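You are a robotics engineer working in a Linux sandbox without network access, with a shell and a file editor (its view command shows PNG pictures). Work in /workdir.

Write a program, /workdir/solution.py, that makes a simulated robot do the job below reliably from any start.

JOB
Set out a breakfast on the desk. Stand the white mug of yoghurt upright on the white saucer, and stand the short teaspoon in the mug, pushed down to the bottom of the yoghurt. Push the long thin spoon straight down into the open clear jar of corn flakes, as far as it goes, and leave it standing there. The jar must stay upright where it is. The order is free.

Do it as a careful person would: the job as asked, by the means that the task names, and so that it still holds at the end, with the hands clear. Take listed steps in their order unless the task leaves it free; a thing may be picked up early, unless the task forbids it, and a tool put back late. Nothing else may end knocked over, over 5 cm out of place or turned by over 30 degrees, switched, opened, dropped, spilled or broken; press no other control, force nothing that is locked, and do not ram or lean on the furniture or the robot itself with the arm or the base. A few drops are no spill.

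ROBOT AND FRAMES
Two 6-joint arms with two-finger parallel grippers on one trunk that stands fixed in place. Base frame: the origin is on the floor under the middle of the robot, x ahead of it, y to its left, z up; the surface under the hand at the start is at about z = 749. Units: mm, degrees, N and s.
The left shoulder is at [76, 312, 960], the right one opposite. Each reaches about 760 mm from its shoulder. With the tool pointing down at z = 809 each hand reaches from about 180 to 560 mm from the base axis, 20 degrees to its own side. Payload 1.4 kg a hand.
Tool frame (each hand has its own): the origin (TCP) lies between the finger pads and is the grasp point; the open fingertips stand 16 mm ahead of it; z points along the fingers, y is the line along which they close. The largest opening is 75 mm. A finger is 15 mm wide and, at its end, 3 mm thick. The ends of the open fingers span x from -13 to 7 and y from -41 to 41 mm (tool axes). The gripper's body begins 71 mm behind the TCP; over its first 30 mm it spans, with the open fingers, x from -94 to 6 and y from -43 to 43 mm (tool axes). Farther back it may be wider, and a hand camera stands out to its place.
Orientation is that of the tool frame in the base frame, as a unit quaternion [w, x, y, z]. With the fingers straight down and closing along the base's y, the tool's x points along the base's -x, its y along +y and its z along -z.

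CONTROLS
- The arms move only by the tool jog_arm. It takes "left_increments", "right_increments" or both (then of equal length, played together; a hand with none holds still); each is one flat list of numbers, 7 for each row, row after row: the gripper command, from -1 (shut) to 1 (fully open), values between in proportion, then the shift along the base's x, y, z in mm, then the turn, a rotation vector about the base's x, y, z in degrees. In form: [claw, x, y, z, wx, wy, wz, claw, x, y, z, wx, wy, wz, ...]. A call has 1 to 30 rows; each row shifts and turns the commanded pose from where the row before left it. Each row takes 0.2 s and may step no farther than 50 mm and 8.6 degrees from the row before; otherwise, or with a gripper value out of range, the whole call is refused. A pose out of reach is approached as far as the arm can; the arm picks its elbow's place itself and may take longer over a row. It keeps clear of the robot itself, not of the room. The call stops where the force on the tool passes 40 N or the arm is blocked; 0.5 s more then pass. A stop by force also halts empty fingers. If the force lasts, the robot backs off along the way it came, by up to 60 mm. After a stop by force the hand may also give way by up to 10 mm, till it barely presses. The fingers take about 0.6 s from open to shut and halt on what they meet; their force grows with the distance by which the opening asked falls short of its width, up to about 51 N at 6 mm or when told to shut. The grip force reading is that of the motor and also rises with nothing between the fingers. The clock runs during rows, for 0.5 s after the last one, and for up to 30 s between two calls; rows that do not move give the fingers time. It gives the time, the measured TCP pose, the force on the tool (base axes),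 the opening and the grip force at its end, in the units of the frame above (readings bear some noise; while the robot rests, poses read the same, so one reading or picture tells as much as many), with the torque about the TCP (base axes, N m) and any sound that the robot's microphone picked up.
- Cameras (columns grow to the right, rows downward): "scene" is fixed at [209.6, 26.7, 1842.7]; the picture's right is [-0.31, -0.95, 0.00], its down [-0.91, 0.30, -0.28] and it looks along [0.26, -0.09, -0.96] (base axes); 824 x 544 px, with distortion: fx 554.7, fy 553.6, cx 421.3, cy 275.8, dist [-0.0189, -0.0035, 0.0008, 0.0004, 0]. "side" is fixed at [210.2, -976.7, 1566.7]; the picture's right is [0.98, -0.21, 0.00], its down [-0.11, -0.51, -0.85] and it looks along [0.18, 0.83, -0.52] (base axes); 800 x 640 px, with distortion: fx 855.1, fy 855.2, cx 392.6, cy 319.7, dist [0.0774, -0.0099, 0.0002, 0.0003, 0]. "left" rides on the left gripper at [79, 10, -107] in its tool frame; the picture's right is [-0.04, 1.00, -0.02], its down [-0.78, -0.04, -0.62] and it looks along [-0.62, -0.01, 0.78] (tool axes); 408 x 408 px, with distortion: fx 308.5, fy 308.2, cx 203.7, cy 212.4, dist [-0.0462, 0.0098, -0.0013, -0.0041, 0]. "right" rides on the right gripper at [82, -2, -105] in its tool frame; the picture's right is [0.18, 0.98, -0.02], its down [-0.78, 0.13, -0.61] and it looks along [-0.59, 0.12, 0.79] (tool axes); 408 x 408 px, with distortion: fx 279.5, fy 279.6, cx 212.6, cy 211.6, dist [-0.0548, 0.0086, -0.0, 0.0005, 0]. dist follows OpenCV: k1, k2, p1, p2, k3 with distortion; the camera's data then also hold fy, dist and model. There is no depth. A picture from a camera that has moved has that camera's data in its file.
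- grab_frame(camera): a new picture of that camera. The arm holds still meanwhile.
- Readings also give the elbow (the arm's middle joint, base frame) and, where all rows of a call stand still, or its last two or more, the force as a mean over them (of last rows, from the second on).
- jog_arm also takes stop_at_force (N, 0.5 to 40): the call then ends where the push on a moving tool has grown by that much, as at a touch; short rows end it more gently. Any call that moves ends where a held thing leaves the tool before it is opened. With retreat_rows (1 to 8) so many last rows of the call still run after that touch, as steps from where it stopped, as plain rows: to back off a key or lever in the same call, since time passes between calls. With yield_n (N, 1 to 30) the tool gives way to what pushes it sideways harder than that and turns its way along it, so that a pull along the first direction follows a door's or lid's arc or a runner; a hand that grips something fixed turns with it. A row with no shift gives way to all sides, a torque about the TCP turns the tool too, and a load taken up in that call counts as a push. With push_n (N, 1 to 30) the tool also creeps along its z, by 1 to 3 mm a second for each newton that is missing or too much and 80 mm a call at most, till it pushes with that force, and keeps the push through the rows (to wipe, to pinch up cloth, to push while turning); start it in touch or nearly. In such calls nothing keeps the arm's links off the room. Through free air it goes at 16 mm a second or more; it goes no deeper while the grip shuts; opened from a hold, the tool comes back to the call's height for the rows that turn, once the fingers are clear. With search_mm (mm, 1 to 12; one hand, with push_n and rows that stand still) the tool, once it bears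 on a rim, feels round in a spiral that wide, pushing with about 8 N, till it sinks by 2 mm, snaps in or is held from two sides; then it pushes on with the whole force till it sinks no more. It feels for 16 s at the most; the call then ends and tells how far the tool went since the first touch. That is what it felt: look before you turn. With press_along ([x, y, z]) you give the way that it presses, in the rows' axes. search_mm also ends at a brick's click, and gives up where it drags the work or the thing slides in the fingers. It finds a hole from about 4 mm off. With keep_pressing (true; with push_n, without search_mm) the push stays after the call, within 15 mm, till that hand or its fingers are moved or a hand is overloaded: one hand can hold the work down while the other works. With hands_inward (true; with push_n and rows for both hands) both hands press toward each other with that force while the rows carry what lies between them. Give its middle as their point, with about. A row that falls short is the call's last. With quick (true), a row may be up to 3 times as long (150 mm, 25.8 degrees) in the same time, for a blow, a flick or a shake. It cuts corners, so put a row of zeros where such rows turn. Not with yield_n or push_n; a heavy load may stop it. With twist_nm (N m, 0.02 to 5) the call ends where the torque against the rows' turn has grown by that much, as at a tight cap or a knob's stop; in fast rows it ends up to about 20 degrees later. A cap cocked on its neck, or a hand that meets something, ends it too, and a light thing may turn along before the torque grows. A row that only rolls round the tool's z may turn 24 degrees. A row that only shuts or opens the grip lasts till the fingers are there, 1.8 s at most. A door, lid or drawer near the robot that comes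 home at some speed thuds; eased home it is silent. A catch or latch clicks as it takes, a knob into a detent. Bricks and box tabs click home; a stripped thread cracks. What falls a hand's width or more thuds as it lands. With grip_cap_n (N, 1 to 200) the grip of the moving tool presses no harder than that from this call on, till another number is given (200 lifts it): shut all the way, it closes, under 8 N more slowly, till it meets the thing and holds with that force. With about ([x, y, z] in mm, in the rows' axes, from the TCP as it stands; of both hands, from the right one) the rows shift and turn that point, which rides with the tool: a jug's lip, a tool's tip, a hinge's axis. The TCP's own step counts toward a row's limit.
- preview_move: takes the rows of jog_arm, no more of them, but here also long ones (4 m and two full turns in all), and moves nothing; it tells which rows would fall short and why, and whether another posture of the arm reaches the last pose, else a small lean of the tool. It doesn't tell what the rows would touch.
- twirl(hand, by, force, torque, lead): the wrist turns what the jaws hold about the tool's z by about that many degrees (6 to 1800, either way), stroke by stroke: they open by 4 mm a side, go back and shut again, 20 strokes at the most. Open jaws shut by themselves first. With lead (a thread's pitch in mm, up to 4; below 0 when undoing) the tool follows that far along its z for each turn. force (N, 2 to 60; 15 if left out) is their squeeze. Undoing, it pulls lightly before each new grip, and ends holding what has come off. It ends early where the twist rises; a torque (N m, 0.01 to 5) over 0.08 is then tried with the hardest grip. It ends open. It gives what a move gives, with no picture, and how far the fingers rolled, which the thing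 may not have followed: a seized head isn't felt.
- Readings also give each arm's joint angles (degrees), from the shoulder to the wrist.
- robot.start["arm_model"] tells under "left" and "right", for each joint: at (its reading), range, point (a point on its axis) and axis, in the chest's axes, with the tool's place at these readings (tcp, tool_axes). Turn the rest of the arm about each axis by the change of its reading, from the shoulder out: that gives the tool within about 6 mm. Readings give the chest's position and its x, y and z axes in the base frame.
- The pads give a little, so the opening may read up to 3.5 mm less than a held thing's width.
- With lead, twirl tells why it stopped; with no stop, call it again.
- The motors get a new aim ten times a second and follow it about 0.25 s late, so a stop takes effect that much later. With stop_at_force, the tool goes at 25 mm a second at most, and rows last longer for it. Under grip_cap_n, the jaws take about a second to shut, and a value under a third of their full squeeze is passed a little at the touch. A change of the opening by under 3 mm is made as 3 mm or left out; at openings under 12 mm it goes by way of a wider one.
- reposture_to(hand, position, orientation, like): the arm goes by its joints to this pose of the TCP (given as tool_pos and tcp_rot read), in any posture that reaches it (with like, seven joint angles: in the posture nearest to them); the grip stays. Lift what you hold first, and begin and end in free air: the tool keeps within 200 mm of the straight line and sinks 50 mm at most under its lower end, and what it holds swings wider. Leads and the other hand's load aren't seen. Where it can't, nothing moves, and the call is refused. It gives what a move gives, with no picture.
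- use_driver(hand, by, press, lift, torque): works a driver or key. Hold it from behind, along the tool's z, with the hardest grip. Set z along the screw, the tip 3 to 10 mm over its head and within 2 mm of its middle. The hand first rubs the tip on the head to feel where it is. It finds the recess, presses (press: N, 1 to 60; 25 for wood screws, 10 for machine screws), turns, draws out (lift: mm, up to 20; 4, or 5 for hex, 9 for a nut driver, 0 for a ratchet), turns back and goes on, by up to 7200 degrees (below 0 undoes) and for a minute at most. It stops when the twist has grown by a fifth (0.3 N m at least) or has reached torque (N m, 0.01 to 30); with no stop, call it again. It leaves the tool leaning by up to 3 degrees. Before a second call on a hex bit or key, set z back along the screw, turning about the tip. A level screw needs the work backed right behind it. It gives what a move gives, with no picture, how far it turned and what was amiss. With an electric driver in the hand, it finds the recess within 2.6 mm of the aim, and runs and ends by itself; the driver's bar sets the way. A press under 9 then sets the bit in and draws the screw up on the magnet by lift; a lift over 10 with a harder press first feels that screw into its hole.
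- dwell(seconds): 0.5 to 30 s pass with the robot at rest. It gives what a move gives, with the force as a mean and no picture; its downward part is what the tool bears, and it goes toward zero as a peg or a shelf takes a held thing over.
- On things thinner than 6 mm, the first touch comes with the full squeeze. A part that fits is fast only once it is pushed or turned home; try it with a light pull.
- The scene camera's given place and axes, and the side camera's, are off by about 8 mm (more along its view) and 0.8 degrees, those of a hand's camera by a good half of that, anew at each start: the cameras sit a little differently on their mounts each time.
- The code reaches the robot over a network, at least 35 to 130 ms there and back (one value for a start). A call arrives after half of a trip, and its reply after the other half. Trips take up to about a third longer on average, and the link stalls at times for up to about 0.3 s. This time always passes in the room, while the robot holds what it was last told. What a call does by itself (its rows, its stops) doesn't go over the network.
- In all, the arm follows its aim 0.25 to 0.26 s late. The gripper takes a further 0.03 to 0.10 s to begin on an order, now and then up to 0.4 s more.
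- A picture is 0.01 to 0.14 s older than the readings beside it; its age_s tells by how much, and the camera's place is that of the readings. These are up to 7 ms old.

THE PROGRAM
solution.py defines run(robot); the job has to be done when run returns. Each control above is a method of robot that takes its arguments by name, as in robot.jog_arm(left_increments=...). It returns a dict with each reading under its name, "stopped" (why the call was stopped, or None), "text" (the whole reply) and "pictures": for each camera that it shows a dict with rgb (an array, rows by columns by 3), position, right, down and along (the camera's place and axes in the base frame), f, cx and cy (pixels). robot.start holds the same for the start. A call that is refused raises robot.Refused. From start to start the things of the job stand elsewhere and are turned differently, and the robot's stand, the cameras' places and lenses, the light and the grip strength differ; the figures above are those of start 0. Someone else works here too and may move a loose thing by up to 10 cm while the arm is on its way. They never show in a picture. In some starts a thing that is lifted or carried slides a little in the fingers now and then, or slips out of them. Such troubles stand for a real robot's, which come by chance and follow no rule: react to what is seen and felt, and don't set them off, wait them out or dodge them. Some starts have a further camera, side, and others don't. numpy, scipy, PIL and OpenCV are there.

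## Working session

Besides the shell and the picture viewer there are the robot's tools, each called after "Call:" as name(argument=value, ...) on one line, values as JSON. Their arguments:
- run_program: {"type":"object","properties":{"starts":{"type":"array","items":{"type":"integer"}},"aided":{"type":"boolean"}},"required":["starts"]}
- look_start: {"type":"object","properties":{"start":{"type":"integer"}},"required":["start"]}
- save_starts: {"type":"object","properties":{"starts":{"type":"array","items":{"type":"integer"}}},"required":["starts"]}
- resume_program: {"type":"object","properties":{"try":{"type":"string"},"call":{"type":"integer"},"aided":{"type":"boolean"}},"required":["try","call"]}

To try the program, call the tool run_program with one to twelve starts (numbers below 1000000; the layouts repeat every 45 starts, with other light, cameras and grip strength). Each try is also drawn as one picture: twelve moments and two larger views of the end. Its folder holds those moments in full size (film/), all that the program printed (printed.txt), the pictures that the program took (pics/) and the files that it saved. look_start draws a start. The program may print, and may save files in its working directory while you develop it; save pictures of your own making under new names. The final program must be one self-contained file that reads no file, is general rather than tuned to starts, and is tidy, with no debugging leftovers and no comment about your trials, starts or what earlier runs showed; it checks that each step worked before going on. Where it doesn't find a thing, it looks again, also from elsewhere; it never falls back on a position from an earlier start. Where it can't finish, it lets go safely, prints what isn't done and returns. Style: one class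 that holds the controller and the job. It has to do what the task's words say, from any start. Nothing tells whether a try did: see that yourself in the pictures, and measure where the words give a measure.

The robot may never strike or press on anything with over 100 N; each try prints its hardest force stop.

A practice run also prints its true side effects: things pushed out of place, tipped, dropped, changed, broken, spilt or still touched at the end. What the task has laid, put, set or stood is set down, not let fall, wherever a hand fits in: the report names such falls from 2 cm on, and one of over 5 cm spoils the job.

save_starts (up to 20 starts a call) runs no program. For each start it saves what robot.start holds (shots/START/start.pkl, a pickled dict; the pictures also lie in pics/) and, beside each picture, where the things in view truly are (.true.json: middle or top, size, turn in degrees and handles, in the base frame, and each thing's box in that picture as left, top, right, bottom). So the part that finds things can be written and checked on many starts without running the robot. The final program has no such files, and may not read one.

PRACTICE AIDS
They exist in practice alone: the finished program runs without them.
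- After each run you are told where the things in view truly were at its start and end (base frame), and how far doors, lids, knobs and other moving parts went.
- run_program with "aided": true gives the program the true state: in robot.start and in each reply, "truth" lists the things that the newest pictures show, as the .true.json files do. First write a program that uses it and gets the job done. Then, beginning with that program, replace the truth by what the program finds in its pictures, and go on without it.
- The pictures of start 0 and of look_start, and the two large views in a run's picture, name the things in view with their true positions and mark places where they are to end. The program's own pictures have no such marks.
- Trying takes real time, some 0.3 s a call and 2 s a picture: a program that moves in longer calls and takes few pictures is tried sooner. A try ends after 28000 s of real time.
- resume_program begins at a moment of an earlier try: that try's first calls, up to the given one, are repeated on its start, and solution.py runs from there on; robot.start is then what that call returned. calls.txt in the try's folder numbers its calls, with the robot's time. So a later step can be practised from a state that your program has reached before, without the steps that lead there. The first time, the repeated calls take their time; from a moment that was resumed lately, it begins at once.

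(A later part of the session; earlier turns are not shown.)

```bash
cd /workdir; ls shots/23 shots/23/pics shots/25/pics; python3 -c "
import json,glob,pickle
for i in range(40):
    s=pickle.load(open(f'shots/{i}/start.pkl','rb'))
    try: t=json.load(open(f'shots/{i}/pics/000_scene.true.json'))['things']
    except Exception as e: print(i,s.keys(), s['text'][:300]); continue
    d={x['name']:x for x in t}
    print(i,list(s['pictures']),s['left_tool_pos'],s['right_tool_pos'], s['pictures']['scene']['position'],s['pictures']['scene']['f'],s['pictures']['scene']['rgb'].shape)
    for n in ['diner mug','saucer','teaspoon','soda spoon','corn flakes jar','kitchen timer','desk fan']:
        if n in d: print('   ',n,d[n]['centre'],d[n]['size'],d[n]['yaw'],d[n]['tilt'],d[n]['foot_top_z'])
    print('    other',[n for n in d if n not in ['diner mug','saucer','teaspoon','soda spoon','corn flakes jar','kitchen timer','desk fan','dial','desk fan vanes','desk fan speed dial','permit file drawer','sales ledger','desk drawer']])
"
```

```text
shots/23:
pics
start.pkl

shots/23/pics:
000_left.json
000_left.png
000_right.json
000_right.png
000_scene.json
000_scene.png
000_side.json
000_side.png

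shots/25/pics:
000_left.json
000_left.png
000_right.json
000_right.png
000_scene.json
000_scene.png
000_side.json
000_side.png
0 ['scene', 'right', 'left', 'side'] [234.2, 460.5, 1034.5] [396.9, -300.5, 884.1] [ 209.6   26.7 1842.7] 554.7 (544, 824, 3)
    diner mug [690.0, -197.0, 796.0] [111.0, 78.0, 94.0] 32.0 0 [749.0, 843.0]
    saucer [471.0, -99.0, 760.0] [144.0, 144.0, 21.0] -3.0 0 [749.0, 771.0]
    teaspoon [321.0, -119.0, 752.0] [151.0, 23.0, 5.0] -75.0 0 [749.0, 754.0]
    soda spoon [362.0, 147.0, 752.0] [216.0, 23.0, 5.0] -74.0 0 [749.0, 754.0]
    corn flakes jar [506.0, 97.0, 824.0] [100.0, 100.0, 150.0] -148.0 0 [749.0, 899.0]
    kitchen timer [380.0, -258.0, 766.0] [62.0, 62.0, 34.0] -83.0 0 [749.0, 784.0]
    desk fan [498.0, 300.0, 949.0] [268.0, 220.0, 399.0] -115.0 0 [749.0, 1148.0]
    other []
1 ['scene', 'right', 'left', 'side'] [306.0, 300.0, 884.7] [397.9, -297.5, 884.3] [ 124.5   37.  1731.2] 498.5 (544, 824, 3)
    diner mug [741.0, -50.0, 790.0] [111.0, 78.0, 94.0] 15.0 0 [743.0, 837.0]
    saucer [459.0, -65.0, 753.0] [144.0, 144.0, 21.0] 171.0 0 [743.0, 764.0]
    teaspoon [356.0, 8.0, 745.0] [151.0, 23.0, 5.0] 86.0 0 [743.0, 748.0]
    soda spoon [415.0, 177.0, 745.0] [216.0, 23.0, 5.0] -87.0 0 [743.0, 748.0]
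    corn flakes jar [499.0, 117.0, 818.0] [100.0, 100.0, 150.0] 176.0 0 [743.0, 893.0]
    kitchen timer [419.0, -241.0, 760.0] [62.0, 62.0, 34.0] -128.0 0 [743.0, 777.0]
    desk fan [552.0, 323.0, 942.0] [268.0, 220.0, 399.0] -102.0 0 [743.0, 1142.0]
    other ['corn flakes jar cap']
2 ['scene', 'right', 'left', 'side'] [398.0, 300.8, 885.1] [393.5, -299.7, 884.2] [ 259.7   22.1 1811.9] 532.8 (544, 824, 3)
    diner mug [659.0, -238.0, 804.0] [111.0, 78.0, 94.0] -142.0 0 [757.0, 851.0]
    saucer [482.0, -241.0, 768.0] [144.0, 144.0, 21.0] 0.0 0 [757.0, 778.0]
    teaspoon [321.0, -176.0, 759.0] [151.0, 23.0, 5.0] -116.0 0 [757.0, 762.0]
    soda spoon [361.0, 38.0, 759.0] [216.0, 23.0, 5.0] 70.0 0 [757.0, 762.0]
    corn flakes jar [566.0, -34.0, 832.0] [100.0, 100.0, 150.0] -168.0 0 [757.0, 907.0]
    kitchen timer [416.0, -411.0, 774.0] [62.0, 62.0, 34.0] -64.0 0 [757.0, 791.0]
    desk fan [624.0, 202.0, 956.0] [268.0, 220.0, 399.0] -144.0 0 [757.0, 1156.0]
    other ['corn flakes jar cap']
3 ['scene', 'right', 'left', 'side'] [306.3, 298.3, 884.6] [397.6, -297.7, 884.0] [ 145.8  -48.7 1718. ] 497.0 (544, 824, 3)
    diner mug [733.0, -125.0, 789.0] [111.0, 78.0, 94.0] -93.0 0 [742.0, 836.0]
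    saucer [610.0, -123.0, 753.0] [144.0, 144.0, 21.0] -63.0 0 [742.0, 763.0]
    teaspoon [398.0, -69.0, 744.0] [151.0, 23.0, 5.0] -122.0 0 [742.0, 747.0]
    soda spoon [474.0, 162.0, 744.0] [216.0, 23.0, 5.0] -94.0 0 [742.0, 747.0]
    corn flakes jar [580.0, 88.0, 817.0] [100.0, 100.0, 150.0] 93.0 0 [742.0, 892.0]
    kitchen timer [497.0, -248.0, 759.0] [62.0, 62.0, 34.0] -28.0 0 [742.0, 776.0]
    desk fan [628.0, 319.0, 941.0] [268.0, 220.0, 399.0] -41.0 0 [742.0, 1141.0]
    other []
4 ['scene', 'right', 'left', 'side'] [305.5, 302.4, 884.4] [398.1, -300.8, 884.1] [ 341.    45.1 1792.5] 623.7 (544, 824, 3)
    diner mug [704.0, -132.0, 790.0] [111.0, 78.0, 94.0] -37.0 0 [743.0, 837.0]
    saucer [541.0, -86.0, 754.0] [144.0, 144.0, 21.0] 169.0 0 [743.0, 765.0]
    teaspoon [366.0, -86.0, 746.0] [151.0, 23.0, 5.0] -147.0 0 [743.0, 748.0]
    soda spoon [339.0, 140.0, 746.0] [216.0, 23.0, 5.0] -91.0 0 [743.0, 748.0]
    corn flakes jar [566.0, 80.0, 818.0] [100.0, 100.0, 150.0] 2.0 0 [743.0, 893.0]
    kitchen timer [481.0, -302.0, 761.0] [62.0, 62.0, 34.0] -86.0 0 [743.0, 778.0]
    desk fan [615.0, 308.0, 943.0] [268.0, 220.0, 399.0] -97.0 0 [743.0, 1142.0]
    other []
5 ['scene', 'right', 'left', 'side'] [389.7, 217.6, 865.4] [397.0, -299.4, 884.3] [ 398.5 -176.5 1784.2] 740.0 (544, 824, 3)
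    diner mug [683.0, -47.0, 798.0] [111.0, 78.0, 94.0] -88.0 0 [751.0, 845.0]
    saucer [438.0, -121.0, 762.0] [144.0, 144.0, 21.0] 29.0 0 [751.0, 773.0]
    teaspoon [303.0, -30.0, 754.0] [151.0, 23.0, 5.0] 92.0 0 [751.0, 756.0]
    soda spoon [370.0, 153.0, 754.0] [216.0, 23.0, 5.0] 80.0 0 [751.0, 756.0]
    corn flakes jar [504.0, 109.0, 826.0] [100.0, 100.0, 150.0] -171.0 0 [751.0, 901.0]
    kitchen timer [377.0, -303.0, 768.0] [62.0, 62.0, 34.0] -109.0 0 [751.0, 786.0]
    desk fan [512.0, 369.0, 951.0] [268.0, 220.0, 399.0] -41.0 0 [751.0, 1150.0]
    other ['corn flakes jar cap']
6 ['scene', 'right', 'left', 'side'] [397.4, 299.5, 885.4] [397.5, -303.4, 884.4] [ 316.3   29.5 1838.5] 502.1 (544, 824, 3)
    diner mug [679.0, -167.0, 804.0] [111.0, 78.0, 94.0] 64.0 0 [757.0, 851.0]
    saucer [528.0, -230.0, 768.0] [144.0, 144.0, 21.0] -163.0 0 [757.0, 779.0]
    teaspoon [332.0, -280.0, 760.0] [151.0, 23.0, 5.0] 6.0 0 [757.0, 762.0]
    soda spoon [368.0, 39.0, 760.0] [216.0, 23.0, 5.0] 60.0 0 [757.0, 762.0]
    corn flakes jar [539.0, -60.0, 832.0] [100.0, 100.0, 150.0] 34.0 0 [757.0, 907.0]
    kitchen timer [383.0, -420.0, 774.0] [62.0, 62.0, 34.0] -118.0 0 [757.0, 792.0]
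    desk fan [619.0, 179.0, 957.0] [268.0, 220.0, 399.0] -144.0 0 [757.0, 1156.0]
    other ['corn flakes jar cap']
7 ['scene', 'right', 'left', 'side'] [389.5, 221.7, 883.4] [398.2, -300.3, 884.4] [ 318.8 -136.3 1793.3] 615.9 (544, 824, 3)
    diner mug [721.0, -154.0, 802.0] [111.0, 78.0, 94.0] 27.0 0 [755.0, 849.0]
    saucer [474.0, -101.0, 766.0] [144.0, 144.0, 21.0] -96.0 0 [755.0, 776.0]
    teaspoon [359.0, -44.0, 757.0] [151.0, 23.0, 5.0] -82.0 0 [755.0, 760.0]
    soda spoon [414.0, 122.0, 757.0] [216.0, 23.0, 5.0] -99.0 0 [755.0, 760.0]
    corn flakes jar [515.0, 66.0, 830.0] [100.0, 100.0, 150.0] 111.0 0 [755.0, 905.0]
    kitchen timer [449.0, -294.0, 772.0] [62.0, 62.0, 34.0] -62.0 0 [755.0, 789.0]
    desk fan [554.0, 370.0, 954.0] [268.0, 220.0, 399.0] -111.0 0 [755.0, 1154.0]
    other ['corn flakes jar cap']
8 ['scene', 'right', 'left', 'side'] [307.8, 300.5, 885.3] [394.2, -299.7, 884.2] [ 216.7  -65.1 1774.1] 514.7 (544, 824, 3)
    diner mug [731.0, -56.0, 792.0] [111.0, 78.0, 94.0] -138.0 0 [745.0, 839.0]
    saucer [535.0, -78.0, 756.0] [144.0, 144.0, 21.0] 91.0 0 [745.0, 767.0]
    teaspoon [380.0, -35.0, 748.0] [151.0, 23.0, 5.0] 162.0 0 [745.0, 750.0]
    soda spoon [433.0, 205.0, 748.0] [216.0, 23.0, 5.0] 92.0 0 [745.0, 750.0]
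    corn flakes jar [549.0, 123.0, 820.0] [100.0, 100.0, 150.0] 107.0 0 [745.0, 895.0]
    kitchen timer [407.0, -281.0, 762.0] [62.0, 62.0, 34.0] -106.0 0 [745.0, 780.0]
    desk fan [612.0, 306.0, 945.0] [268.0, 220.0, 399.0] -135.0 0 [745.0, 1144.0]
    other []
9 ['scene', 'right', 'left', 'side'] [305.0, 300.7, 883.9] [396.0, -301.2, 884.1] [ 299.6  284.8 1769.8] 685.5 (544, 824, 3)
    diner mug [673.0, -238.0, 795.0] [111.0, 78.0, 94.0] -18.0 0 [748.0, 842.0]
    saucer [433.0, -199.0, 759.0] [144.0, 144.0, 21.0] 9.0 0 [748.0, 770.0]
    teaspoon [326.0, -59.0, 751.0] [151.0, 23.0, 5.0] -84.0 0 [748.0, 753.0]
    soda spoon [421.0, 42.0, 751.0] [216.0, 23.0, 5.0] -106.0 0 [748.0, 753.0]
    corn flakes jar [507.0, -14.0, 823.0] [100.0, 100.0, 150.0] 13.0 0 [748.0, 898.0]
    kitchen timer [325.0, -322.0, 765.0] [62.0, 62.0, 34.0] -58.0 0 [748.0, 783.0]
    desk fan [556.0, 247.0, 948.0] [268.0, 220.0, 399.0] -78.0 0 [748.0, 1147.0]
    other ['corn flakes jar cap']
10 ['scene', 'right', 'left', 'side'] [292.5, 378.3, 885.1] [396.5, -299.6, 884.5] [ 420.2  135.4 1863.8] 627.1 (544, 824, 3)
    diner mug [703.0, -207.0, 805.0] [111.0, 78.0, 94.0] -94.0 0 [758.0, 852.0]
    saucer [530.0, -191.0, 768.0] [144.0, 144.0, 21.0] -100.0 0 [758.0, 779.0]
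    teaspoon [363.0, -204.0, 760.0] [151.0, 23.0, 5.0] -42.0 0 [758.0, 763.0]
    soda spoon [389.0, 100.0, 760.0] [216.0, 23.0, 5.0] -85.0 0 [758.0, 763.0]
    corn flakes jar [574.0, 26.0, 833.0] [100.0, 100.0, 150.0] -170.0 0 [758.0, 908.0]
    kitchen timer [482.0, -335.0, 775.0] [62.0, 62.0, 34.0] -51.0 0 [758.0, 792.0]
    desk fan [528.0, 307.0, 957.0] [268.0, 220.0, 399.0] -99.0 0 [758.0, 1157.0]
    other []
11 ['scene', 'right', 'left', 'side'] [305.1, 301.7, 884.5] [396.1, -300.2, 884.0] [ 327.4  149.2 1782.2] 777.8 (544, 824, 3)
    diner mug [670.0, -133.0, 800.0] [111.0, 78.0, 94.0] 123.0 0 [753.0, 847.0]
    saucer [480.0, -198.0, 764.0] [144.0, 144.0, 21.0] -178.0 0 [753.0, 774.0]
    teaspoon [317.0, -174.0, 755.0] [151.0, 23.0, 5.0] -105.0 0 [753.0, 758.0]
    soda spoon [344.0, 29.0, 755.0] [216.0, 23.0, 5.0] -124.0 0 [753.0, 758.0]
    corn flakes jar [547.0, 20.0, 828.0] [100.0, 100.0, 150.0] 174.0 0 [753.0, 903.0]
    kitchen timer [378.0, -369.0, 770.0] [62.0, 62.0, 34.0] -35.0 0 [753.0, 787.0]
    desk fan [626.0, 277.0, 952.0] [268.0, 220.0, 399.0] -38.0 0 [753.0, 1152.0]
    other ['corn flakes jar cap']
12 ['scene', 'right', 'left', 'side'] [305.7, 298.3, 885.2] [398.3, -300.7, 884.2] [ 548.1   91.5 1778.7] 740.0 (544, 824, 3)
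    diner mug [722.0, -38.0, 795.0] [111.0, 78.0, 94.0] 4.0 0 [748.0, 842.0]
    saucer [557.0, -125.0, 759.0] [144.0, 144.0, 21.0] 165.0 0 [748.0, 769.0]
    teaspoon [417.0, -55.0, 750.0] [151.0, 23.0, 5.0] -94.0 0 [748.0, 753.0]
    soda spoon [460.0, 104.0, 750.0] [216.0, 23.0, 5.0] -93.0 0 [748.0, 753.0]
    corn flakes jar [544.0, 26.0, 823.0] [100.0, 100.0, 150.0] 5.0 0 [748.0, 898.0]
    kitchen timer [457.0, -320.0, 765.0] [62.0, 62.0, 34.0] -102.0 0 [748.0, 782.0]
    desk fan [617.0, 325.0, 947.0] [268.0, 220.0, 399.0] -46.0 0 [748.0, 1147.0]
    other []
13 ['scene', 'right', 'left', 'side'] [305.7, 297.7, 884.7] [397.6, -303.1, 884.2] [ 394.3  -84.1 1807.6] 540.6 (544, 824, 3)
    diner mug [746.0, -180.0, 791.0] [111.0, 78.0, 94.0] -106.0 0 [744.0, 838.0]
    saucer [556.0, -185.0, 755.0] [144.0, 144.0, 21.0] 87.0 0 [744.0, 765.0]
    teaspoon [397.0, -217.0, 746.0] [151.0, 23.0, 5.0] -80.0 0 [744.0, 749.0]
    soda spoon [421.0, 28.0, 746.0] [216.0, 23.0, 5.0] 111.0 0 [744.0, 749.0]
    corn flakes jar [600.0, 0.0, 819.0] [100.0, 100.0, 150.0] 46.0 0 [744.0, 894.0]
    kitchen timer [478.0, -299.0, 761.0] [62.0, 62.0, 34.0] -127.0 0 [744.0, 778.0]
    desk fan [583.0, 277.0, 943.0] [268.0, 220.0, 399.0] -62.0 0 [744.0, 1143.0]
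    other []
14 ['scene', 'right', 'left', 'side'] [305.4, 302.7, 884.5] [396.3, -300.5, 884.2] [ 137.3 -120.6 1740.1] 578.7 (544, 824, 3)
    diner mug [718.0, -6.0, 799.0] [111.0, 78.0, 94.0] 84.0 0 [752.0, 846.0]
    saucer [514.0, -61.0, 763.0] [144.0, 144.0, 21.0] 56.0 0 [752.0, 774.0]
    teaspoon [328.0, 99.0, 755.0] [151.0, 23.0, 5.0] 113.0 0 [752.0, 757.0]
    soda spoon [447.0, 180.0, 755.0] [216.0, 23.0, 5.0] -115.0 0 [752.0, 757.0]
    corn flakes jar [564.0, 147.0, 827.0] [100.0, 100.0, 150.0] -136.0 0 [752.0, 902.0]
    kitchen timer [430.0, -231.0, 770.0] [62.0, 62.0, 34.0] -117.0 0 [752.0, 787.0]
    desk fan [609.0, 418.0, 952.0] [268.0, 220.0, 399.0] -97.0 0 [752.0, 1151.0]
    other ['corn flakes jar cap']
15 ['scene', 'right', 'left', 'side'] [397.7, 299.9, 885.6] [396.8, -302.8, 884.4] [ 332.1  227.2 1787.8] 696.1 (544, 824, 3)
    diner mug [660.0, -268.0, 807.0] [111.0, 78.0, 94.0] -118.0 0 [760.0, 854.0]
    saucer [512.0, -290.0, 771.0] [144.0, 144.0, 21.0] 161.0 0 [760.0, 781.0]
    teaspoon [334.0, -239.0, 762.0] [151.0, 23.0, 5.0] -5.0 0 [760.0, 765.0]
    soda spoon [378.0, 42.0, 762.0] [216.0, 23.0, 5.0] -71.0 0 [760.0, 765.0]
    corn flakes jar [562.0, -121.0, 835.0] [100.0, 100.0, 150.0] 2.0 0 [760.0, 910.0]
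    kitchen timer [289.0, -465.0, 777.0] [62.0, 62.0, 34.0] -102.0 0 [760.0, 794.0]
    desk fan [649.0, 151.0, 959.0] [268.0, 220.0, 399.0] -52.0 0 [760.0, 1159.0]
    other ['corn flakes jar cap']
16 ['scene', 'right', 'left', 'side'] [306.5, 300.3, 885.2] [397.8, -300.9, 884.5] [ 292.9  160.8 1795.7] 667.2 (544, 824, 3)
    diner mug [692.0, -192.0, 794.0] [111.0, 78.0, 94.0] -54.0 0 [747.0, 841.0]
    saucer [451.0, -190.0, 758.0] [144.0, 144.0, 21.0] -77.0 0 [747.0, 768.0]
    teaspoon [319.0, 69.0, 749.0] [151.0, 23.0, 5.0] -76.0 0 [747.0, 752.0]
    soda spoon [407.0, 105.0, 749.0] [216.0, 23.0, 5.0] -82.0 0 [747.0, 752.0]
    corn flakes jar [518.0, 55.0, 822.0] [100.0, 100.0, 150.0] -62.0 0 [747.0, 897.0]
    kitchen timer [371.0, -291.0, 764.0] [62.0, 62.0, 34.0] -101.0 0 [747.0, 781.0]
    desk fan [555.0, 271.0, 946.0] [268.0, 220.0, 399.0] -120.0 0 [747.0, 1146.0]
    other []
17 ['scene', 'right', 'left', 'side'] [306.0, 299.9, 885.0] [397.7, -300.7, 884.4] [ 315.5   22.6 1802.4] 619.4 (544, 824, 3)
    diner mug [672.0, -232.0, 794.0] [111.0, 78.0, 94.0] -103.0 0 [747.0, 841.0]
    saucer [470.0, -230.0, 757.0] [144.0, 144.0, 21.0] 128.0 0 [747.0, 768.0]
    teaspoon [342.0, -121.0, 749.0] [151.0, 23.0, 5.0] -112.0 0 [747.0, 752.0]
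    soda spoon [384.0, 17.0, 749.0] [216.0, 23.0, 5.0] 9.0 0 [747.0, 752.0]
    corn flakes jar [576.0, -26.0, 822.0] [100.0, 100.0, 150.0] 123.0 0 [747.0, 897.0]
    kitchen timer [420.0, -388.0, 764.0] [62.0, 62.0, 34.0] -139.0 0 [747.0, 781.0]
    desk fan [598.0, 221.0, 946.0] [268.0, 220.0, 399.0] -132.0 0 [747.0, 1146.0]
    other ['corn flakes jar cap']
18 ['scene', 'right', 'left', 'side'] [306.8, 302.1, 885.3] [393.1, -302.8, 884.0] [ 406.4   37.1 1825.4] 696.0 (544, 824, 3)
    diner mug [737.0, -239.0, 791.0] [111.0, 78.0, 94.0] -16.0 0 [744.0, 838.0]
    saucer [514.0, -172.0, 755.0] [144.0, 144.0, 21.0] -8.0 0 [744.0, 766.0]
    teaspoon [394.0, -172.0, 747.0] [151.0, 23.0, 5.0] -76.0 0 [744.0, 749.0]
    soda spoon [354.0, 38.0, 747.0] [216.0, 23.0, 5.0] -79.0 0 [744.0, 749.0]
    corn flakes jar [544.0, -28.0, 819.0] [100.0, 100.0, 150.0] -19.0 0 [744.0, 894.0]
    kitchen timer [371.0, -371.0, 761.0] [62.0, 62.0, 34.0] -47.0 0 [744.0, 779.0]
    desk fan [665.0, 273.0, 944.0] [268.0, 220.0, 399.0] -32.0 0 [744.0, 1143.0]
    other []
19 ['scene', 'right', 'left', 'side'] [398.3, 299.5, 885.1] [397.8, -299.7, 884.1] [ 229.  -112.5 1750.1] 490.0 (544, 824, 3)
    diner mug [757.0, -94.0, 793.0] [111.0, 78.0, 94.0] -97.0 0 [746.0, 840.0]
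    saucer [583.0, -123.0, 756.0] [144.0, 144.0, 21.0] 45.0 0 [746.0, 767.0]
    teaspoon [374.0, -150.0, 748.0] [151.0, 23.0, 5.0] 95.0 0 [746.0, 751.0]
    soda spoon [465.0, 163.0, 748.0] [216.0, 23.0, 5.0] -113.0 0 [746.0, 751.0]
    corn flakes jar [615.0, 65.0, 821.0] [100.0, 100.0, 150.0] 61.0 0 [746.0, 896.0]
    kitchen timer [469.0, -339.0, 763.0] [62.0, 62.0, 34.0] -43.0 0 [746.0, 780.0]
    desk fan [716.0, 318.0, 945.0] [268.0, 220.0, 399.0] -141.0 0 [746.0, 1145.0]
    other ['corn flakes jar cap']
20 ['scene', 'right', 'left', 'side'] [160.4, 538.6, 884.6] [396.0, -301.1, 884.3] [ 321.5  183.8 1985.7] 728.6 (544, 824, 3)
    diner mug [626.0, 438.0, 807.0] [111.0, 78.0, 94.0] -166.0 0 [760.0, 854.0]
    saucer [483.0, 291.0, 770.0] [144.0, 144.0, 21.0] -33.0 0 [760.0, 781.0]
    teaspoon [368.0, 217.0, 762.0] [151.0, 23.0, 5.0] 154.0 0 [760.0, 765.0]
    soda spoon [415.0, 414.0, 762.0] [216.0, 23.0, 5.0] -111.0 0 [760.0, 765.0]
    corn flakes jar [363.0, 519.0, 835.0] [100.0, 100.0, 150.0] 140.0 0 [760.0, 910.0]
    kitchen timer [568.0, 98.0, 777.0] [62.0, 62.0, 34.0] -57.0 0 [760.0, 794.0]
    desk fan [175.0, 720.0, 959.0] [268.0, 220.0, 399.0] -94.0 0 [760.0, 1159.0]
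    other ['corn flakes jar cap']
21 ['scene', 'right', 'left', 'side'] [396.9, 297.2, 885.5] [393.9, -300.6, 884.3] [ 304.7   54.3 1771.4] 569.2 (544, 824, 3)
    diner mug [722.0, -84.0, 799.0] [111.0, 78.0, 94.0] 28.0 0 [752.0, 846.0]
    saucer [549.0, -178.0, 763.0] [144.0, 144.0, 21.0] -86.0 0 [752.0, 773.0]
    teaspoon [386.0, -107.0, 754.0] [151.0, 23.0, 5.0] 78.0 0 [752.0, 757.0]
    soda spoon [481.0, 139.0, 754.0] [216.0, 23.0, 5.0] 118.0 0 [752.0, 757.0]
    corn flakes jar [637.0, 58.0, 827.0] [100.0, 100.0, 150.0] -86.0 0 [752.0, 902.0]
    kitchen timer [404.0, -291.0, 769.0] [62.0, 62.0, 34.0] -47.0 0 [752.0, 786.0]
    desk fan [737.0, 239.0, 951.0] [268.0, 220.0, 399.0] -140.0 0 [752.0, 1151.0]
    other ['corn flakes jar cap']
22 ['scene', 'right', 'left', 'side'] [398.1, 297.7, 885.6] [397.1, -300.6, 884.4] [ 434.8    9.1 1847.1] 754.9 (544, 824, 3)
    diner mug [695.0, -259.0, 806.0] [111.0, 78.0, 94.0] -89.0 0 [759.0, 853.0]
    saucer [515.0, -314.0, 770.0] [144.0, 144.0, 21.0] 74.0 0 [759.0, 781.0]
    teaspoon [408.0, -218.0, 762.0] [151.0, 23.0, 5.0] 102.0 0 [759.0, 764.0]
    soda spoon [364.0, -37.0, 762.0] [216.0, 23.0, 5.0] -7.0 0 [759.0, 764.0]
    corn flakes jar [555.0, -110.0, 834.0] [100.0, 100.0, 150.0] 177.0 0 [759.0, 909.0]
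    kitchen timer [352.0, -427.0, 776.0] [62.0, 62.0, 34.0] -143.0 0 [759.0, 794.0]
    desk fan [587.0, 99.0, 959.0] [268.0, 220.0, 399.0] -49.0 0 [759.0, 1158.0]
    other ['corn flakes jar cap']
23 dict_keys(['stopped', 'text', 'time', 'left_tool_pos', 'left_tcp_rot', 'left_contact_force', 'left_torque', 'left_width', 'left_gripper_force', 'left_joint angles', 'left_elbow', 'right_tool_pos', 'right_tcp_rot', 'right_contact_force', 'right_torque', 'right_width', 'right_gripper_force', 'right_joint angles', 'right_elbow', 'chest position', 'chest axes', 'pictures', 'arm_model']) time: 0.0
left_tool_pos: [304.0, 302.4, 888.0]
left_tcp_rot: [-0.003, 0.0, 1.0, 0.003]
left_contact_force: [0.4, -0.3, 0.1]
left_torque: [-0.02, 0.0, 0.02]
left_width: 75.0
left_gripper_force: 0.1
left_joint angles: [-0.3, 7.7, 0.0, 117.9, 54.8, 90.3, -0.3]
left_elbow: [115.0, 299.9, 1222.0]
right_t
24 ['scene', 'right', 'left', 'side'] [306.4, 300.0, 885.3] [397.4, -301.0, 884.8] [ 193.8  106.3 2145.4] 747.4 (544, 824, 3)
    diner mug [726.0, -250.0, 806.0] [111.0, 78.0, 94.0] 4.0 0 [759.0, 853.0]
    saucer [536.0, -196.0, 769.0] [144.0, 144.0, 21.0] -178.0 0 [759.0, 780.0]
    teaspoon [432.0, -224.0, 761.0] [151.0, 23.0, 5.0] -105.0 0 [759.0, 764.0]
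    soda spoon [325.0, -83.0, 761.0] [216.0, 23.0, 5.0] 88.0 0 [759.0, 764.0]
    corn flakes jar [593.0, -5.0, 834.0] [100.0, 100.0, 150.0] -77.0 0 [759.0, 909.0]
    kitchen timer [398.0, -416.0, 776.0] [62.0, 62.0, 34.0] -79.0 0 [759.0, 793.0]
    desk fan [613.0, 254.0, 958.0] [268.0, 220.0, 399.0] -58.0 0 [759.0, 1158.0]
    other ['corn flakes jar cap']
25 dict_keys(['stopped', 'text', 'time', 'left_tool_pos', 'left_tcp_rot', 'left_contact_force', 'left_torque', 'left_width', 'left_gripper_force', 'left_joint angles', 'left_elbow', 'right_tool_pos', 'right_tcp_rot', 'right_contact_force', 'right_torque', 'right_width', 'right_gripper_force', 'right_joint angles', 'right_elbow', 'chest position', 'chest axes', 'pictures', 'arm_model']) time: 0.0
left_tool_pos: [304.6, 299.3, 886.0]
left_tcp_rot: [-0.003, 0.004, 1.0, 0.002]
left_contact_force: [-0.3, 0.2, -0.1]
left_torque: [-0.01, 0.01, 0.0]
left_width: 75.1
left_gripper_force: 0.0
left_joint angles: [0.3, 7.9, 0.0, 118.2, 54.2, 90.2, -0.2]
left_elbow: [116.0, 300.0, 1221.9]
right
26 ['scene', 'right', 'left', 'side'] [305.3, 301.3, 885.1] [396.5, -300.7, 884.7] [ 150.   125.7 1788.4] 558.0 (544, 824, 3)
    diner mug [690.0, -217.0, 795.0] [111.0, 78.0, 94.0] 86.0 0 [748.0, 842.0]
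    saucer [512.0, -176.0, 758.0] [144.0, 144.0, 21.0] -8.0 0 [748.0, 769.0]
    teaspoon [349.0, -111.0, 750.0] [151.0, 23.0, 5.0] -107.0 0 [748.0, 753.0]
    soda spoon [347.0, 109.0, 750.0] [216.0, 23.0, 5.0] -109.0 0 [748.0, 753.0]
    corn flakes jar [510.0, 37.0, 823.0] [100.0, 100.0, 150.0] 100.0 0 [748.0, 898.0]
    kitchen timer [356.0, -374.0, 765.0] [62.0, 62.0, 34.0] -54.0 0 [748.0, 782.0]
    desk fan [622.0, 249.0, 947.0] [268.0, 220.0, 399.0] -125.0 0 [748.0, 1147.0]
    other []
27 ['scene', 'right', 'left', 'side'] [398.2, 303.5, 886.2] [397.1, -303.1, 884.5] [ 183.7   72.4 1759.1] 529.9 (544, 824, 3)
    diner mug [725.0, -184.0, 801.0] [111.0, 78.0, 94.0] 123.0 0 [754.0, 848.0]
    saucer [561.0, -234.0, 765.0] [144.0, 144.0, 21.0] -8.0 0 [754.0, 775.0]
    teaspoon [360.0, -188.0, 756.0] [151.0, 23.0, 5.0] -67.0 0 [754.0, 759.0]
    soda spoon [431.0, 106.0, 756.0] [216.0, 23.0, 5.0] -59.0 0 [754.0, 759.0]
    corn flakes jar [600.0, -31.0, 829.0] [100.0, 100.0, 150.0] 35.0 0 [754.0, 904.0]
    kitchen timer [464.0, -430.0, 771.0] [62.0, 62.0, 34.0] -69.0 0 [754.0, 788.0]
    desk fan [698.0, 236.0, 953.0] [268.0, 220.0, 399.0] -37.0 0 [754.0, 1153.0]
    other []
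28 ['scene', 'right', 'left', 'side'] [397.3, 300.2, 885.1] [396.4, -303.1, 884.4] [ 450.3  183.6 1836.7] 732.7 (544, 824, 3)
    diner mug [649.0, -353.0, 802.0] [111.0, 78.0, 94.0] 84.0 0 [755.0, 849.0]
    saucer [498.0, -309.0, 766.0] [144.0, 144.0, 21.0] 165.0 0 [755.0, 776.0]
    teaspoon [368.0, -140.0, 757.0] [151.0, 23.0, 5.0] 80.0 0 [755.0, 760.0]
    soda spoon [361.0, -5.0, 757.0] [216.0, 23.0, 5.0] -20.0 0 [755.0, 760.0]
    corn flakes jar [518.0, -134.0, 830.0] [100.0, 100.0, 150.0] 89.0 0 [755.0, 905.0]
    kitchen timer [421.0, -467.0, 772.0] [62.0, 62.0, 34.0] -56.0 0 [755.0, 789.0]
    desk fan [582.0, 121.0, 954.0] [268.0, 220.0, 399.0] -111.0 0 [755.0, 1154.0]
    other ['corn flakes jar cap']
29 ['scene', 'right', 'left', 'side'] [304.7, 300.1, 886.5] [396.5, -297.3, 884.1] [ 345.7  -87.4 1788.4] 544.0 (544, 824, 3)
    diner mug [704.0, -72.0, 806.0] [111.0, 78.0, 94.0] -99.0 0 [759.0, 853.0]
    saucer [533.0, -101.0, 770.0] [144.0, 144.0, 21.0] -178.0 0 [759.0, 781.0]
    teaspoon [369.0, -51.0, 762.0] [151.0, 23.0, 5.0] -93.0 0 [759.0, 764.0]
    soda spoon [357.0, 166.0, 762.0] [216.0, 23.0, 5.0] -64.0 0 [759.0, 764.0]
    corn flakes jar [510.0, 63.0, 834.0] [100.0, 100.0, 150.0] -89.0 0 [759.0, 909.0]
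    kitchen timer [382.0, -248.0, 776.0] [62.0, 62.0, 34.0] -96.0 0 [759.0, 794.0]
    desk fan [570.0, 348.0, 959.0] [268.0, 220.0, 399.0] -113.0 0 [759.0, 1158.0]
    other []
30 ['scene', 'right', 'left', 'side'] [299.3, 244.1, 885.4] [397.8, -299.6, 884.4] [ 296.1 -129.3 1781. ] 546.6 (544, 824, 3)
    diner mug [687.0, -158.0, 788.0] [111.0, 78.0, 94.0] 3.0 0 [741.0, 835.0]
    saucer [465.0, -226.0, 751.0] [144.0, 144.0, 21.0] 53.0 0 [741.0, 762.0]
    teaspoon [325.0, -96.0, 743.0] [151.0, 23.0, 5.0] 92.0 0 [741.0, 746.0]
    soda spoon [400.0, 49.0, 743.0] [216.0, 23.0, 5.0] 75.0 0 [741.0, 746.0]
    corn flakes jar [556.0, -1.0, 816.0] [100.0, 100.0, 150.0] -104.0 0 [741.0, 891.0]
    kitchen timer [395.0, -352.0, 758.0] [62.0, 62.0, 34.0] -144.0 0 [741.0, 775.0]
    desk fan [569.0, 261.0, 940.0] [268.0, 220.0, 399.0] -64.0 0 [741.0, 1140.0]
    other ['corn flakes jar cap']
31 ['scene', 'right', 'left', 'side'] [237.4, 462.2, 1034.6] [393.9, -299.1, 884.3] [ 439.9   -2.5 1831.3] 449.1 (544, 824, 3)
    diner mug [703.0, -63.0, 790.0] [111.0, 78.0, 94.0] -22.0 0 [743.0, 837.0]
    saucer [441.0, -118.0, 754.0] [144.0, 144.0, 21.0] -81.0 0 [743.0, 765.0]
    teaspoon [322.0, 7.0, 746.0] [151.0, 23.0, 5.0] -97.0 0 [743.0, 748.0]
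    soda spoon [382.0, 139.0, 746.0] [216.0, 23.0, 5.0] -79.0 0 [743.0, 748.0]
    corn flakes jar [507.0, 94.0, 818.0] [100.0, 100.0, 150.0] 96.0 0 [743.0, 893.0]
    kitchen timer [369.0, -317.0, 761.0] [62.0, 62.0, 34.0] -91.0 0 [743.0, 778.0]
    desk fan [495.0, 329.0, 943.0] [268.0, 220.0, 399.0] -57.0 0 [743.0, 1142.0]
    other []
32 ['scene', 'right', 'left', 'side'] [307.7, 300.9, 884.9] [397.5, -297.5, 884.3] [ 391.9  123.5 1789.7] 740.0 (544, 824, 3)
    diner mug [627.0, -244.0, 792.0] [111.0, 78.0, 94.0] -69.0 0 [745.0, 839.0]
    saucer [463.0, -209.0, 756.0] [144.0, 144.0, 21.0] -78.0 0 [745.0, 767.0]
    teaspoon [350.0, -113.0, 748.0] [151.0, 23.0, 5.0] -82.0 0 [745.0, 750.0]
    soda spoon [418.0, 55.0, 748.0] [216.0, 23.0, 5.0] -89.0 0 [745.0, 750.0]
    corn flakes jar [530.0, -8.0, 820.0] [100.0, 100.0, 150.0] 14.0 0 [745.0, 895.0]
    kitchen timer [428.0, -380.0, 763.0] [62.0, 62.0, 34.0] -128.0 0 [745.0, 780.0]
    desk fan [578.0, 255.0, 945.0] [268.0, 220.0, 399.0] -146.0 0 [745.0, 1144.0]
    other ['corn flakes jar cap']
33 ['scene', 'right', 'left', 'side'] [397.2, 301.8, 885.4] [398.0, -299.1, 884.3] [ 219.9 -180.6 1747.7] 482.7 (544, 824, 3)
    diner mug [751.0, -154.0, 804.0] [111.0, 78.0, 94.0] 97.0 0 [757.0, 851.0]
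    saucer [561.0, -97.0, 767.0] [144.0, 144.0, 21.0] 89.0 0 [757.0, 778.0]
    teaspoon [408.0, -166.0, 759.0] [151.0, 23.0, 5.0] -93.0 0 [757.0, 762.0]
    soda spoon [431.0, 180.0, 759.0] [216.0, 23.0, 5.0] -90.0 0 [757.0, 762.0]
    corn flakes jar [646.0, 83.0, 832.0] [100.0, 100.0, 150.0] 73.0 0 [757.0, 907.0]
    kitchen timer [464.0, -347.0, 774.0] [62.0, 62.0, 34.0] -104.0 0 [757.0, 791.0]
    desk fan [662.0, 300.0, 956.0] [268.0, 220.0, 399.0] -124.0 0 [757.0, 1156.0]
    other ['corn flakes jar cap']
34 ['scene', 'right', 'left', 'side'] [305.8, 300.1, 885.0] [398.1, -299.7, 884.3] [ 383.2   80.2 1785.7] 537.6 (544, 824, 3)
    diner mug [730.0, 89.0, 800.0] [111.0, 78.0, 94.0] 9.0 0 [753.0, 847.0]
    saucer [608.0, -89.0, 764.0] [144.0, 144.0, 21.0] -75.0 0 [753.0, 775.0]
    teaspoon [415.0, 133.0, 756.0] [151.0, 23.0, 5.0] -131.0 0 [753.0, 758.0]
    soda spoon [500.0, 175.0, 756.0] [216.0, 23.0, 5.0] 91.0 0 [753.0, 758.0]
    corn flakes jar [619.0, 188.0, 828.0] [100.0, 100.0, 150.0] -91.0 0 [753.0, 903.0]
    kitchen timer [517.0, -208.0, 770.0] [62.0, 62.0, 34.0] -56.0 0 [753.0, 788.0]
    desk fan [618.0, 398.0, 953.0] [268.0, 220.0, 399.0] -85.0 0 [753.0, 1152.0]
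    other ['corn flakes jar cap']
35 ['scene', 'right', 'left', 'side'] [305.7, 302.8, 885.1] [397.2, -303.1, 884.4] [ 149.6  -32.7 1805.6] 532.1 (544, 824, 3)
    diner mug [689.0, -264.0, 791.0] [111.0, 78.0, 94.0] 88.0 0 [744.0, 838.0]
    saucer [530.0, -263.0, 755.0] [144.0, 144.0, 21.0] -61.0 0 [744.0, 765.0]
    teaspoon [329.0, -254.0, 746.0] [151.0, 23.0, 5.0] -166.0 0 [744.0, 749.0]
    soda spoon [336.0, 34.0, 746.0] [216.0, 23.0, 5.0] -47.0 0 [744.0, 749.0]
    corn flakes jar [558.0, -33.0, 819.0] [100.0, 100.0, 150.0] -13.0 0 [744.0, 894.0]
    kitchen timer [358.0, -377.0, 761.0] [62.0, 62.0, 34.0] -146.0 0 [744.0, 778.0]
    desk fan [584.0, 167.0, 943.0] [268.0, 220.0, 399.0] -105.0 0 [744.0, 1143.0]
    other ['corn flakes jar cap']
36 ['scene', 'right', 'left', 'side'] [306.1, 300.5, 884.7] [398.2, -303.4, 883.8] [ 282.2  188.7 1791.4] 616.7 (544, 824, 3)
    diner mug [739.0, -186.0, 804.0] [111.0, 78.0, 94.0] -25.0 0 [757.0, 851.0]
    saucer [515.0, -159.0, 767.0] [144.0, 144.0, 21.0] 8.0 0 [757.0, 778.0]
    teaspoon [364.0, -87.0, 759.0] [151.0, 23.0, 5.0] -88.0 0 [757.0, 762.0]
    soda spoon [414.0, 109.0, 759.0] [216.0, 23.0, 5.0] 92.0 0 [757.0, 762.0]
    corn flakes jar [564.0, 5.0, 832.0] [100.0, 100.0, 150.0] 47.0 0 [757.0, 907.0]
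    kitchen timer [435.0, -384.0, 774.0] [62.0, 62.0, 34.0] -116.0 0 [757.0, 791.0]
    desk fan [587.0, 235.0, 956.0] [268.0, 220.0, 399.0] -121.0 0 [757.0, 1156.0]
    other []
37 ['scene', 'right', 'left', 'side'] [306.6, 302.5, 884.8] [397.1, -303.2, 884.2] [ 151.6  101.8 1790.3] 565.6 (544, 824, 3)
    diner mug [715.0, -285.0, 796.0] [111.0, 78.0, 94.0] 12.0 0 [749.0, 843.0]
    saucer [553.0, -200.0, 760.0] [144.0, 144.0, 21.0] -167.0 0 [749.0, 770.0]
    teaspoon [375.0, -216.0, 751.0] [151.0, 23.0, 5.0] 113.0 0 [749.0, 754.0]
    soda spoon [453.0, 17.0, 751.0] [216.0, 23.0, 5.0] -95.0 0 [749.0, 754.0]
    corn flakes jar [544.0, -41.0, 824.0] [100.0, 100.0, 150.0] 10.0 0 [749.0, 899.0]
    kitchen timer [447.0, -374.0, 766.0] [62.0, 62.0, 34.0] -73.0 0 [749.0, 783.0]
    desk fan [585.0, 220.0, 948.0] [268.0, 220.0, 399.0] -76.0 0 [749.0, 1148.0]
    other []
38 ['scene', 'right', 'left', 'side'] [397.2, 302.9, 885.3] [190.9, -627.6, 890.0] [ 373.5   20.7 1957.8] 638.1 (544, 824, 3)
    diner mug [457.0, -663.0, 800.0] [111.0, 78.0, 94.0] 40.0 0 [753.0, 847.0]
    saucer [290.0, -428.0, 764.0] [144.0, 144.0, 21.0] -44.0 0 [753.0, 775.0]
    teaspoon [298.0, -259.0, 756.0] [151.0, 23.0, 5.0] 178.0 0 [753.0, 758.0]
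    soda spoon [454.0, -157.0, 756.0] [216.0, 23.0, 5.0] -120.0 0 [753.0, 758.0]
    corn flakes jar [468.0, -388.0, 828.0] [100.0, 100.0, 150.0] -44.0 0 [753.0, 903.0]
    kitchen timer [84.0, -590.0, 771.0] [62.0, 62.0, 34.0] -105.0 0 [753.0, 788.0]
    other ['corn flakes jar cap']
39 ['scene', 'right', 'left', 'side'] [298.2, 242.0, 885.8] [396.9, -300.5, 884.8] [1.0710e+02 1.7000e+00 1.7597e+03] 512.6 (544, 824, 3)
    diner mug [696.0, -212.0, 798.0] [111.0, 78.0, 94.0] -169.0 0 [751.0, 845.0]
    saucer [489.0, -134.0, 762.0] [144.0, 144.0, 21.0] -89.0 0 [751.0, 773.0]
    teaspoon [361.0, -67.0, 754.0] [151.0, 23.0, 5.0] -75.0 0 [751.0, 756.0]
    soda spoon [332.0, 112.0, 754.0] [216.0, 23.0, 5.0] -59.0 0 [751.0, 756.0]
    corn flakes jar [505.0, 37.0, 826.0] [100.0, 100.0, 150.0] -113.0 0 [751.0, 901.0]
    kitchen timer [452.0, -300.0, 768.0] [62.0, 62.0, 34.0] -86.0 0 [751.0, 786.0]
    desk fan [514.0, 348.0, 951.0] [268.0, 220.0, 399.0] -133.0 0 [751.0, 1150.0]
    other ['corn flakes jar cap']
```

```bash
cd /workdir; mkdir -p dev; cat > dev/mont.py <<'E'
import cv2,sys,numpy as np
def mont(ims,cols,w=None,labels=None):
    out=[]
    for i,im in enumerate(ims):
        if isinstance(im,str): im=cv2.imread(im)
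        if im is None: im=np.zeros((100,100,3),np.uint8)
        if w: im=cv2.resize(im,(w,int(im.shape[0]*w/im.shape[1])),interpolation=cv2.INTER_AREA if w<im.shape[1] else cv2.INTER_CUBIC)
        im=im.copy()
        if labels: cv2.putText(im,str(labels[i]),(4,16),0,0.55,(0,255,255),2)
        out.append(im)
    H=max(o.shape[0] for o in out);W=max(o.shape[1] for o in out)
    R=(len(out)+cols-1)//cols
    M=np.zeros((R*H,cols*W,3),np.uint8)
    for i,o in enumerate(out): M[i//cols*H:i//cols*H+o.shape[0],i%cols*W:i%cols*W+o.shape[1]]=o
    return M
if __name__=='__main__':
    import os
    fs=sys.argv[4:]
    cv2.imwrite(sys.argv[1],mont(fs,int(sys.argv[2]),int(sys.argv[3]) or None,[os.path.basename(f)[:-4] for f in fs]))
E
python3 -c "
import sys;sys.path.insert(0,'dev')
from mont import *
cv2.imwrite('dev/m1.png',mont([f'shots/{i}/pics/000_scene.png' for i in range(1,13)],3,600,list(range(1,13))))
"
```

```text
(no output)
```

View /workdir/dev/m1.png

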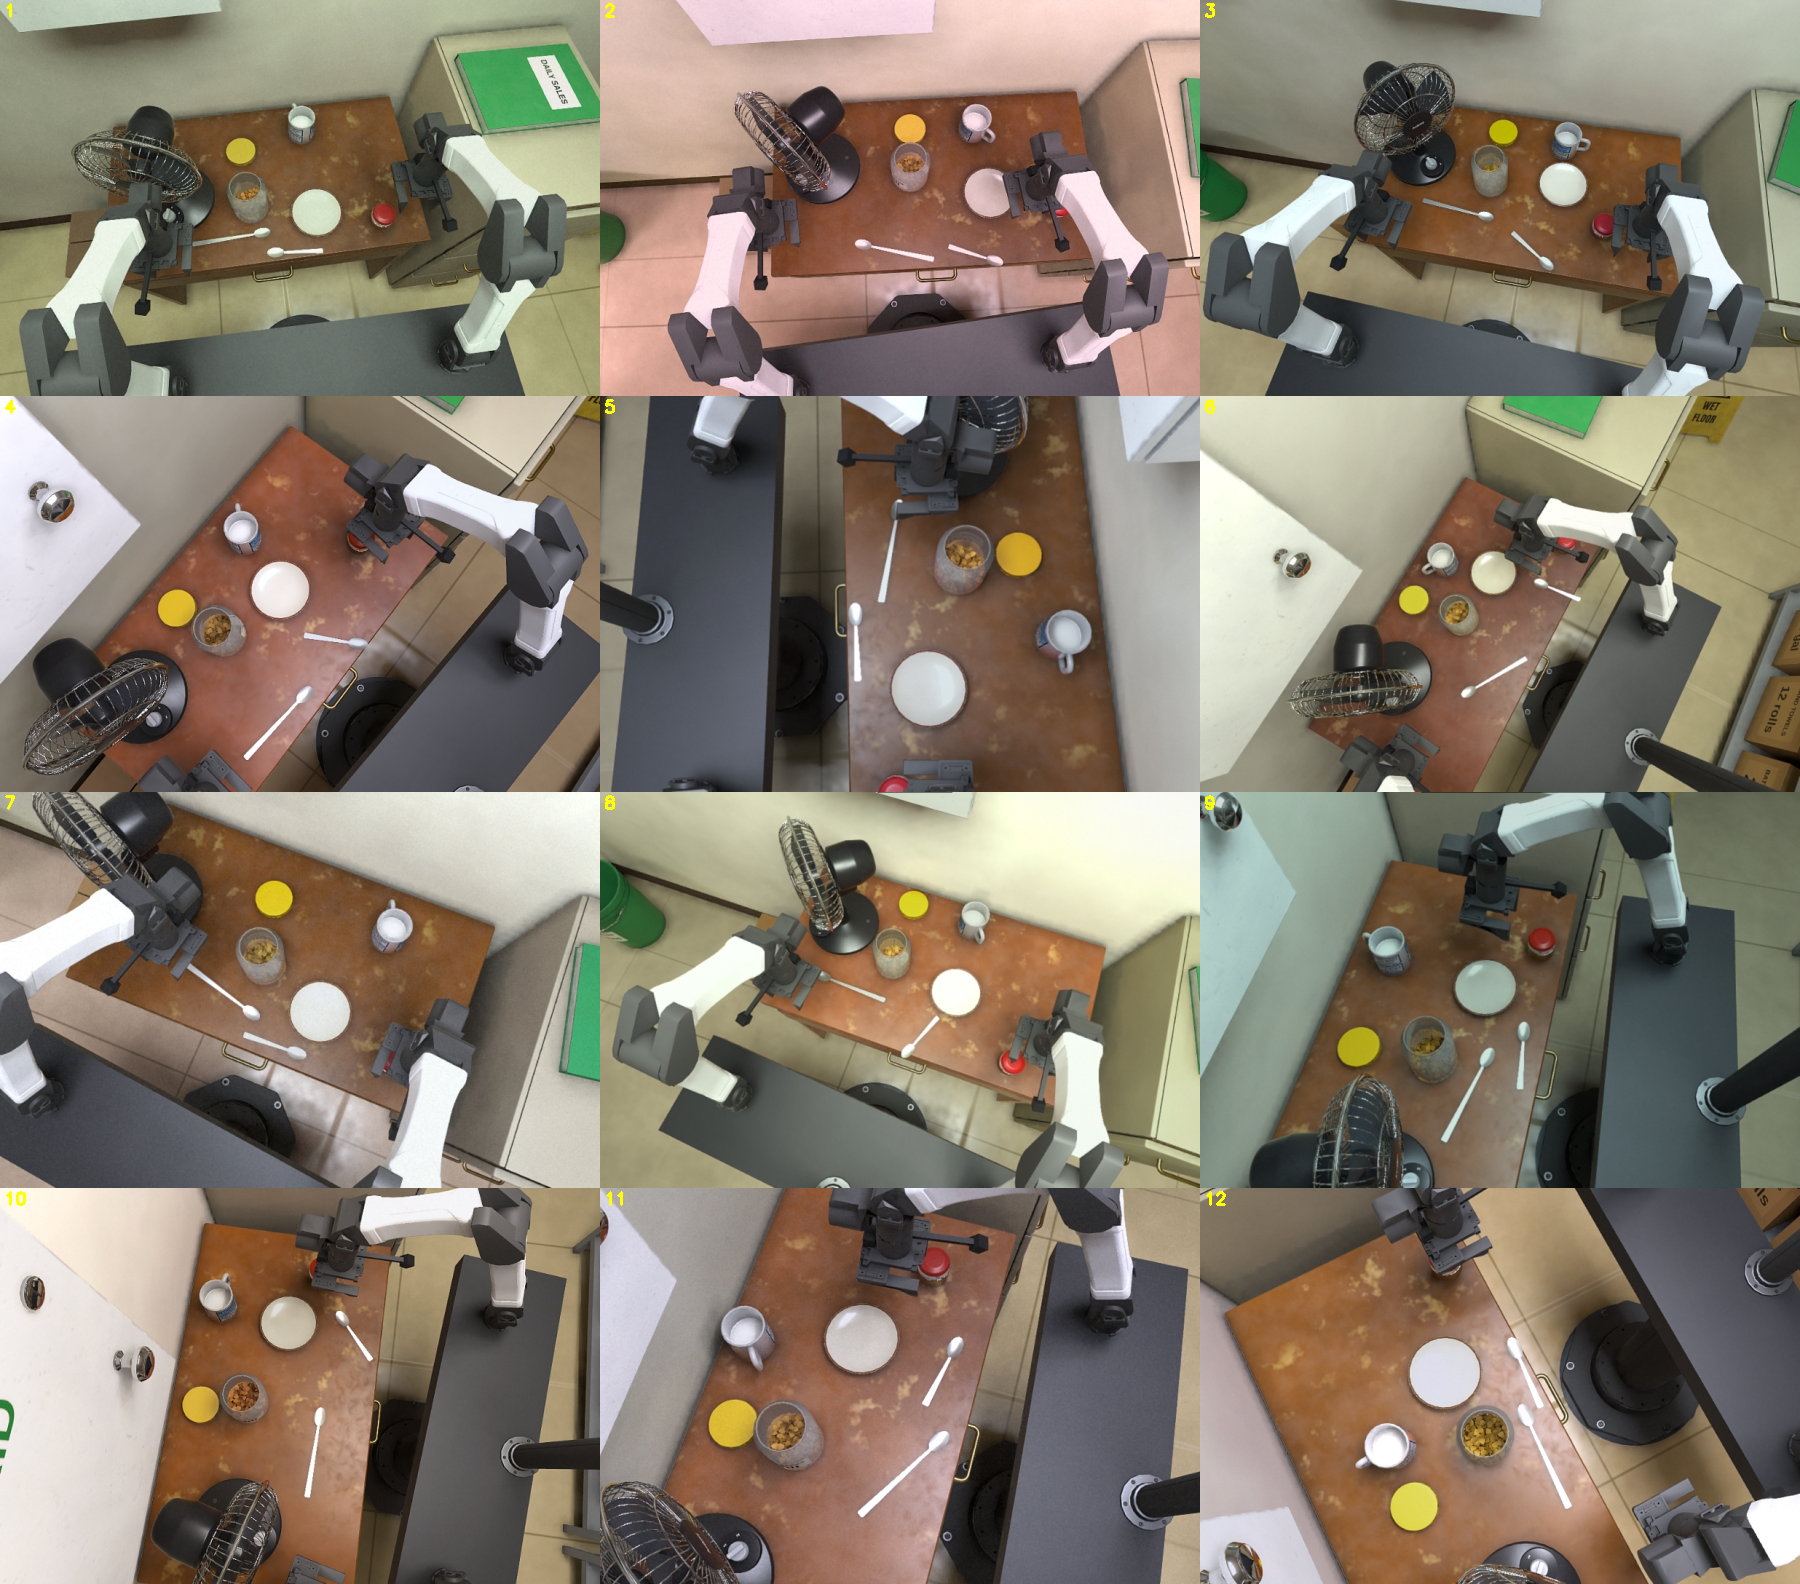

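Call:
save_starts(starts=[40,41,42,43,44,68,70,65,83,45])

```text
shots/40: start.pkl, pics/000_scene.true.json, pics/000_right.true.json, pics/000_left.true.json, pics/000_side.true.json
shots/41: start.pkl, pics/000_scene.true.json, pics/000_right.true.json, pics/000_left.true.json, pics/000_side.true.json
shots/42: start.pkl, pics/000_scene.true.json, pics/000_right.true.json, pics/000_left.true.json, pics/000_side.true.json
shots/43: start.pkl, pics/000_scene.true.json, pics/000_right.true.json, pics/000_left.true.json, pics/000_side.true.json
shots/44: start.pkl, pics/000_scene.true.json, pics/000_right.true.json, pics/000_left.true.json, pics/000_side.true.json
shots/68: start.pkl, 
shots/70: start.pkl, 
shots/65: start.pkl, pics/000_scene.true.json, pics/000_right.true.json, pics/000_left.true.json, pics/000_side.true.json
shots/83: start.pkl, pics/000_scene.true.json, pics/000_right.true.json, pics/000_left.true.json, pics/000_side.true.json
shots/45: start.pkl, pics/000_scene.true.json, pics/000_right.true.json, pics/000_left.true.json, pics/000_side.true.json
```

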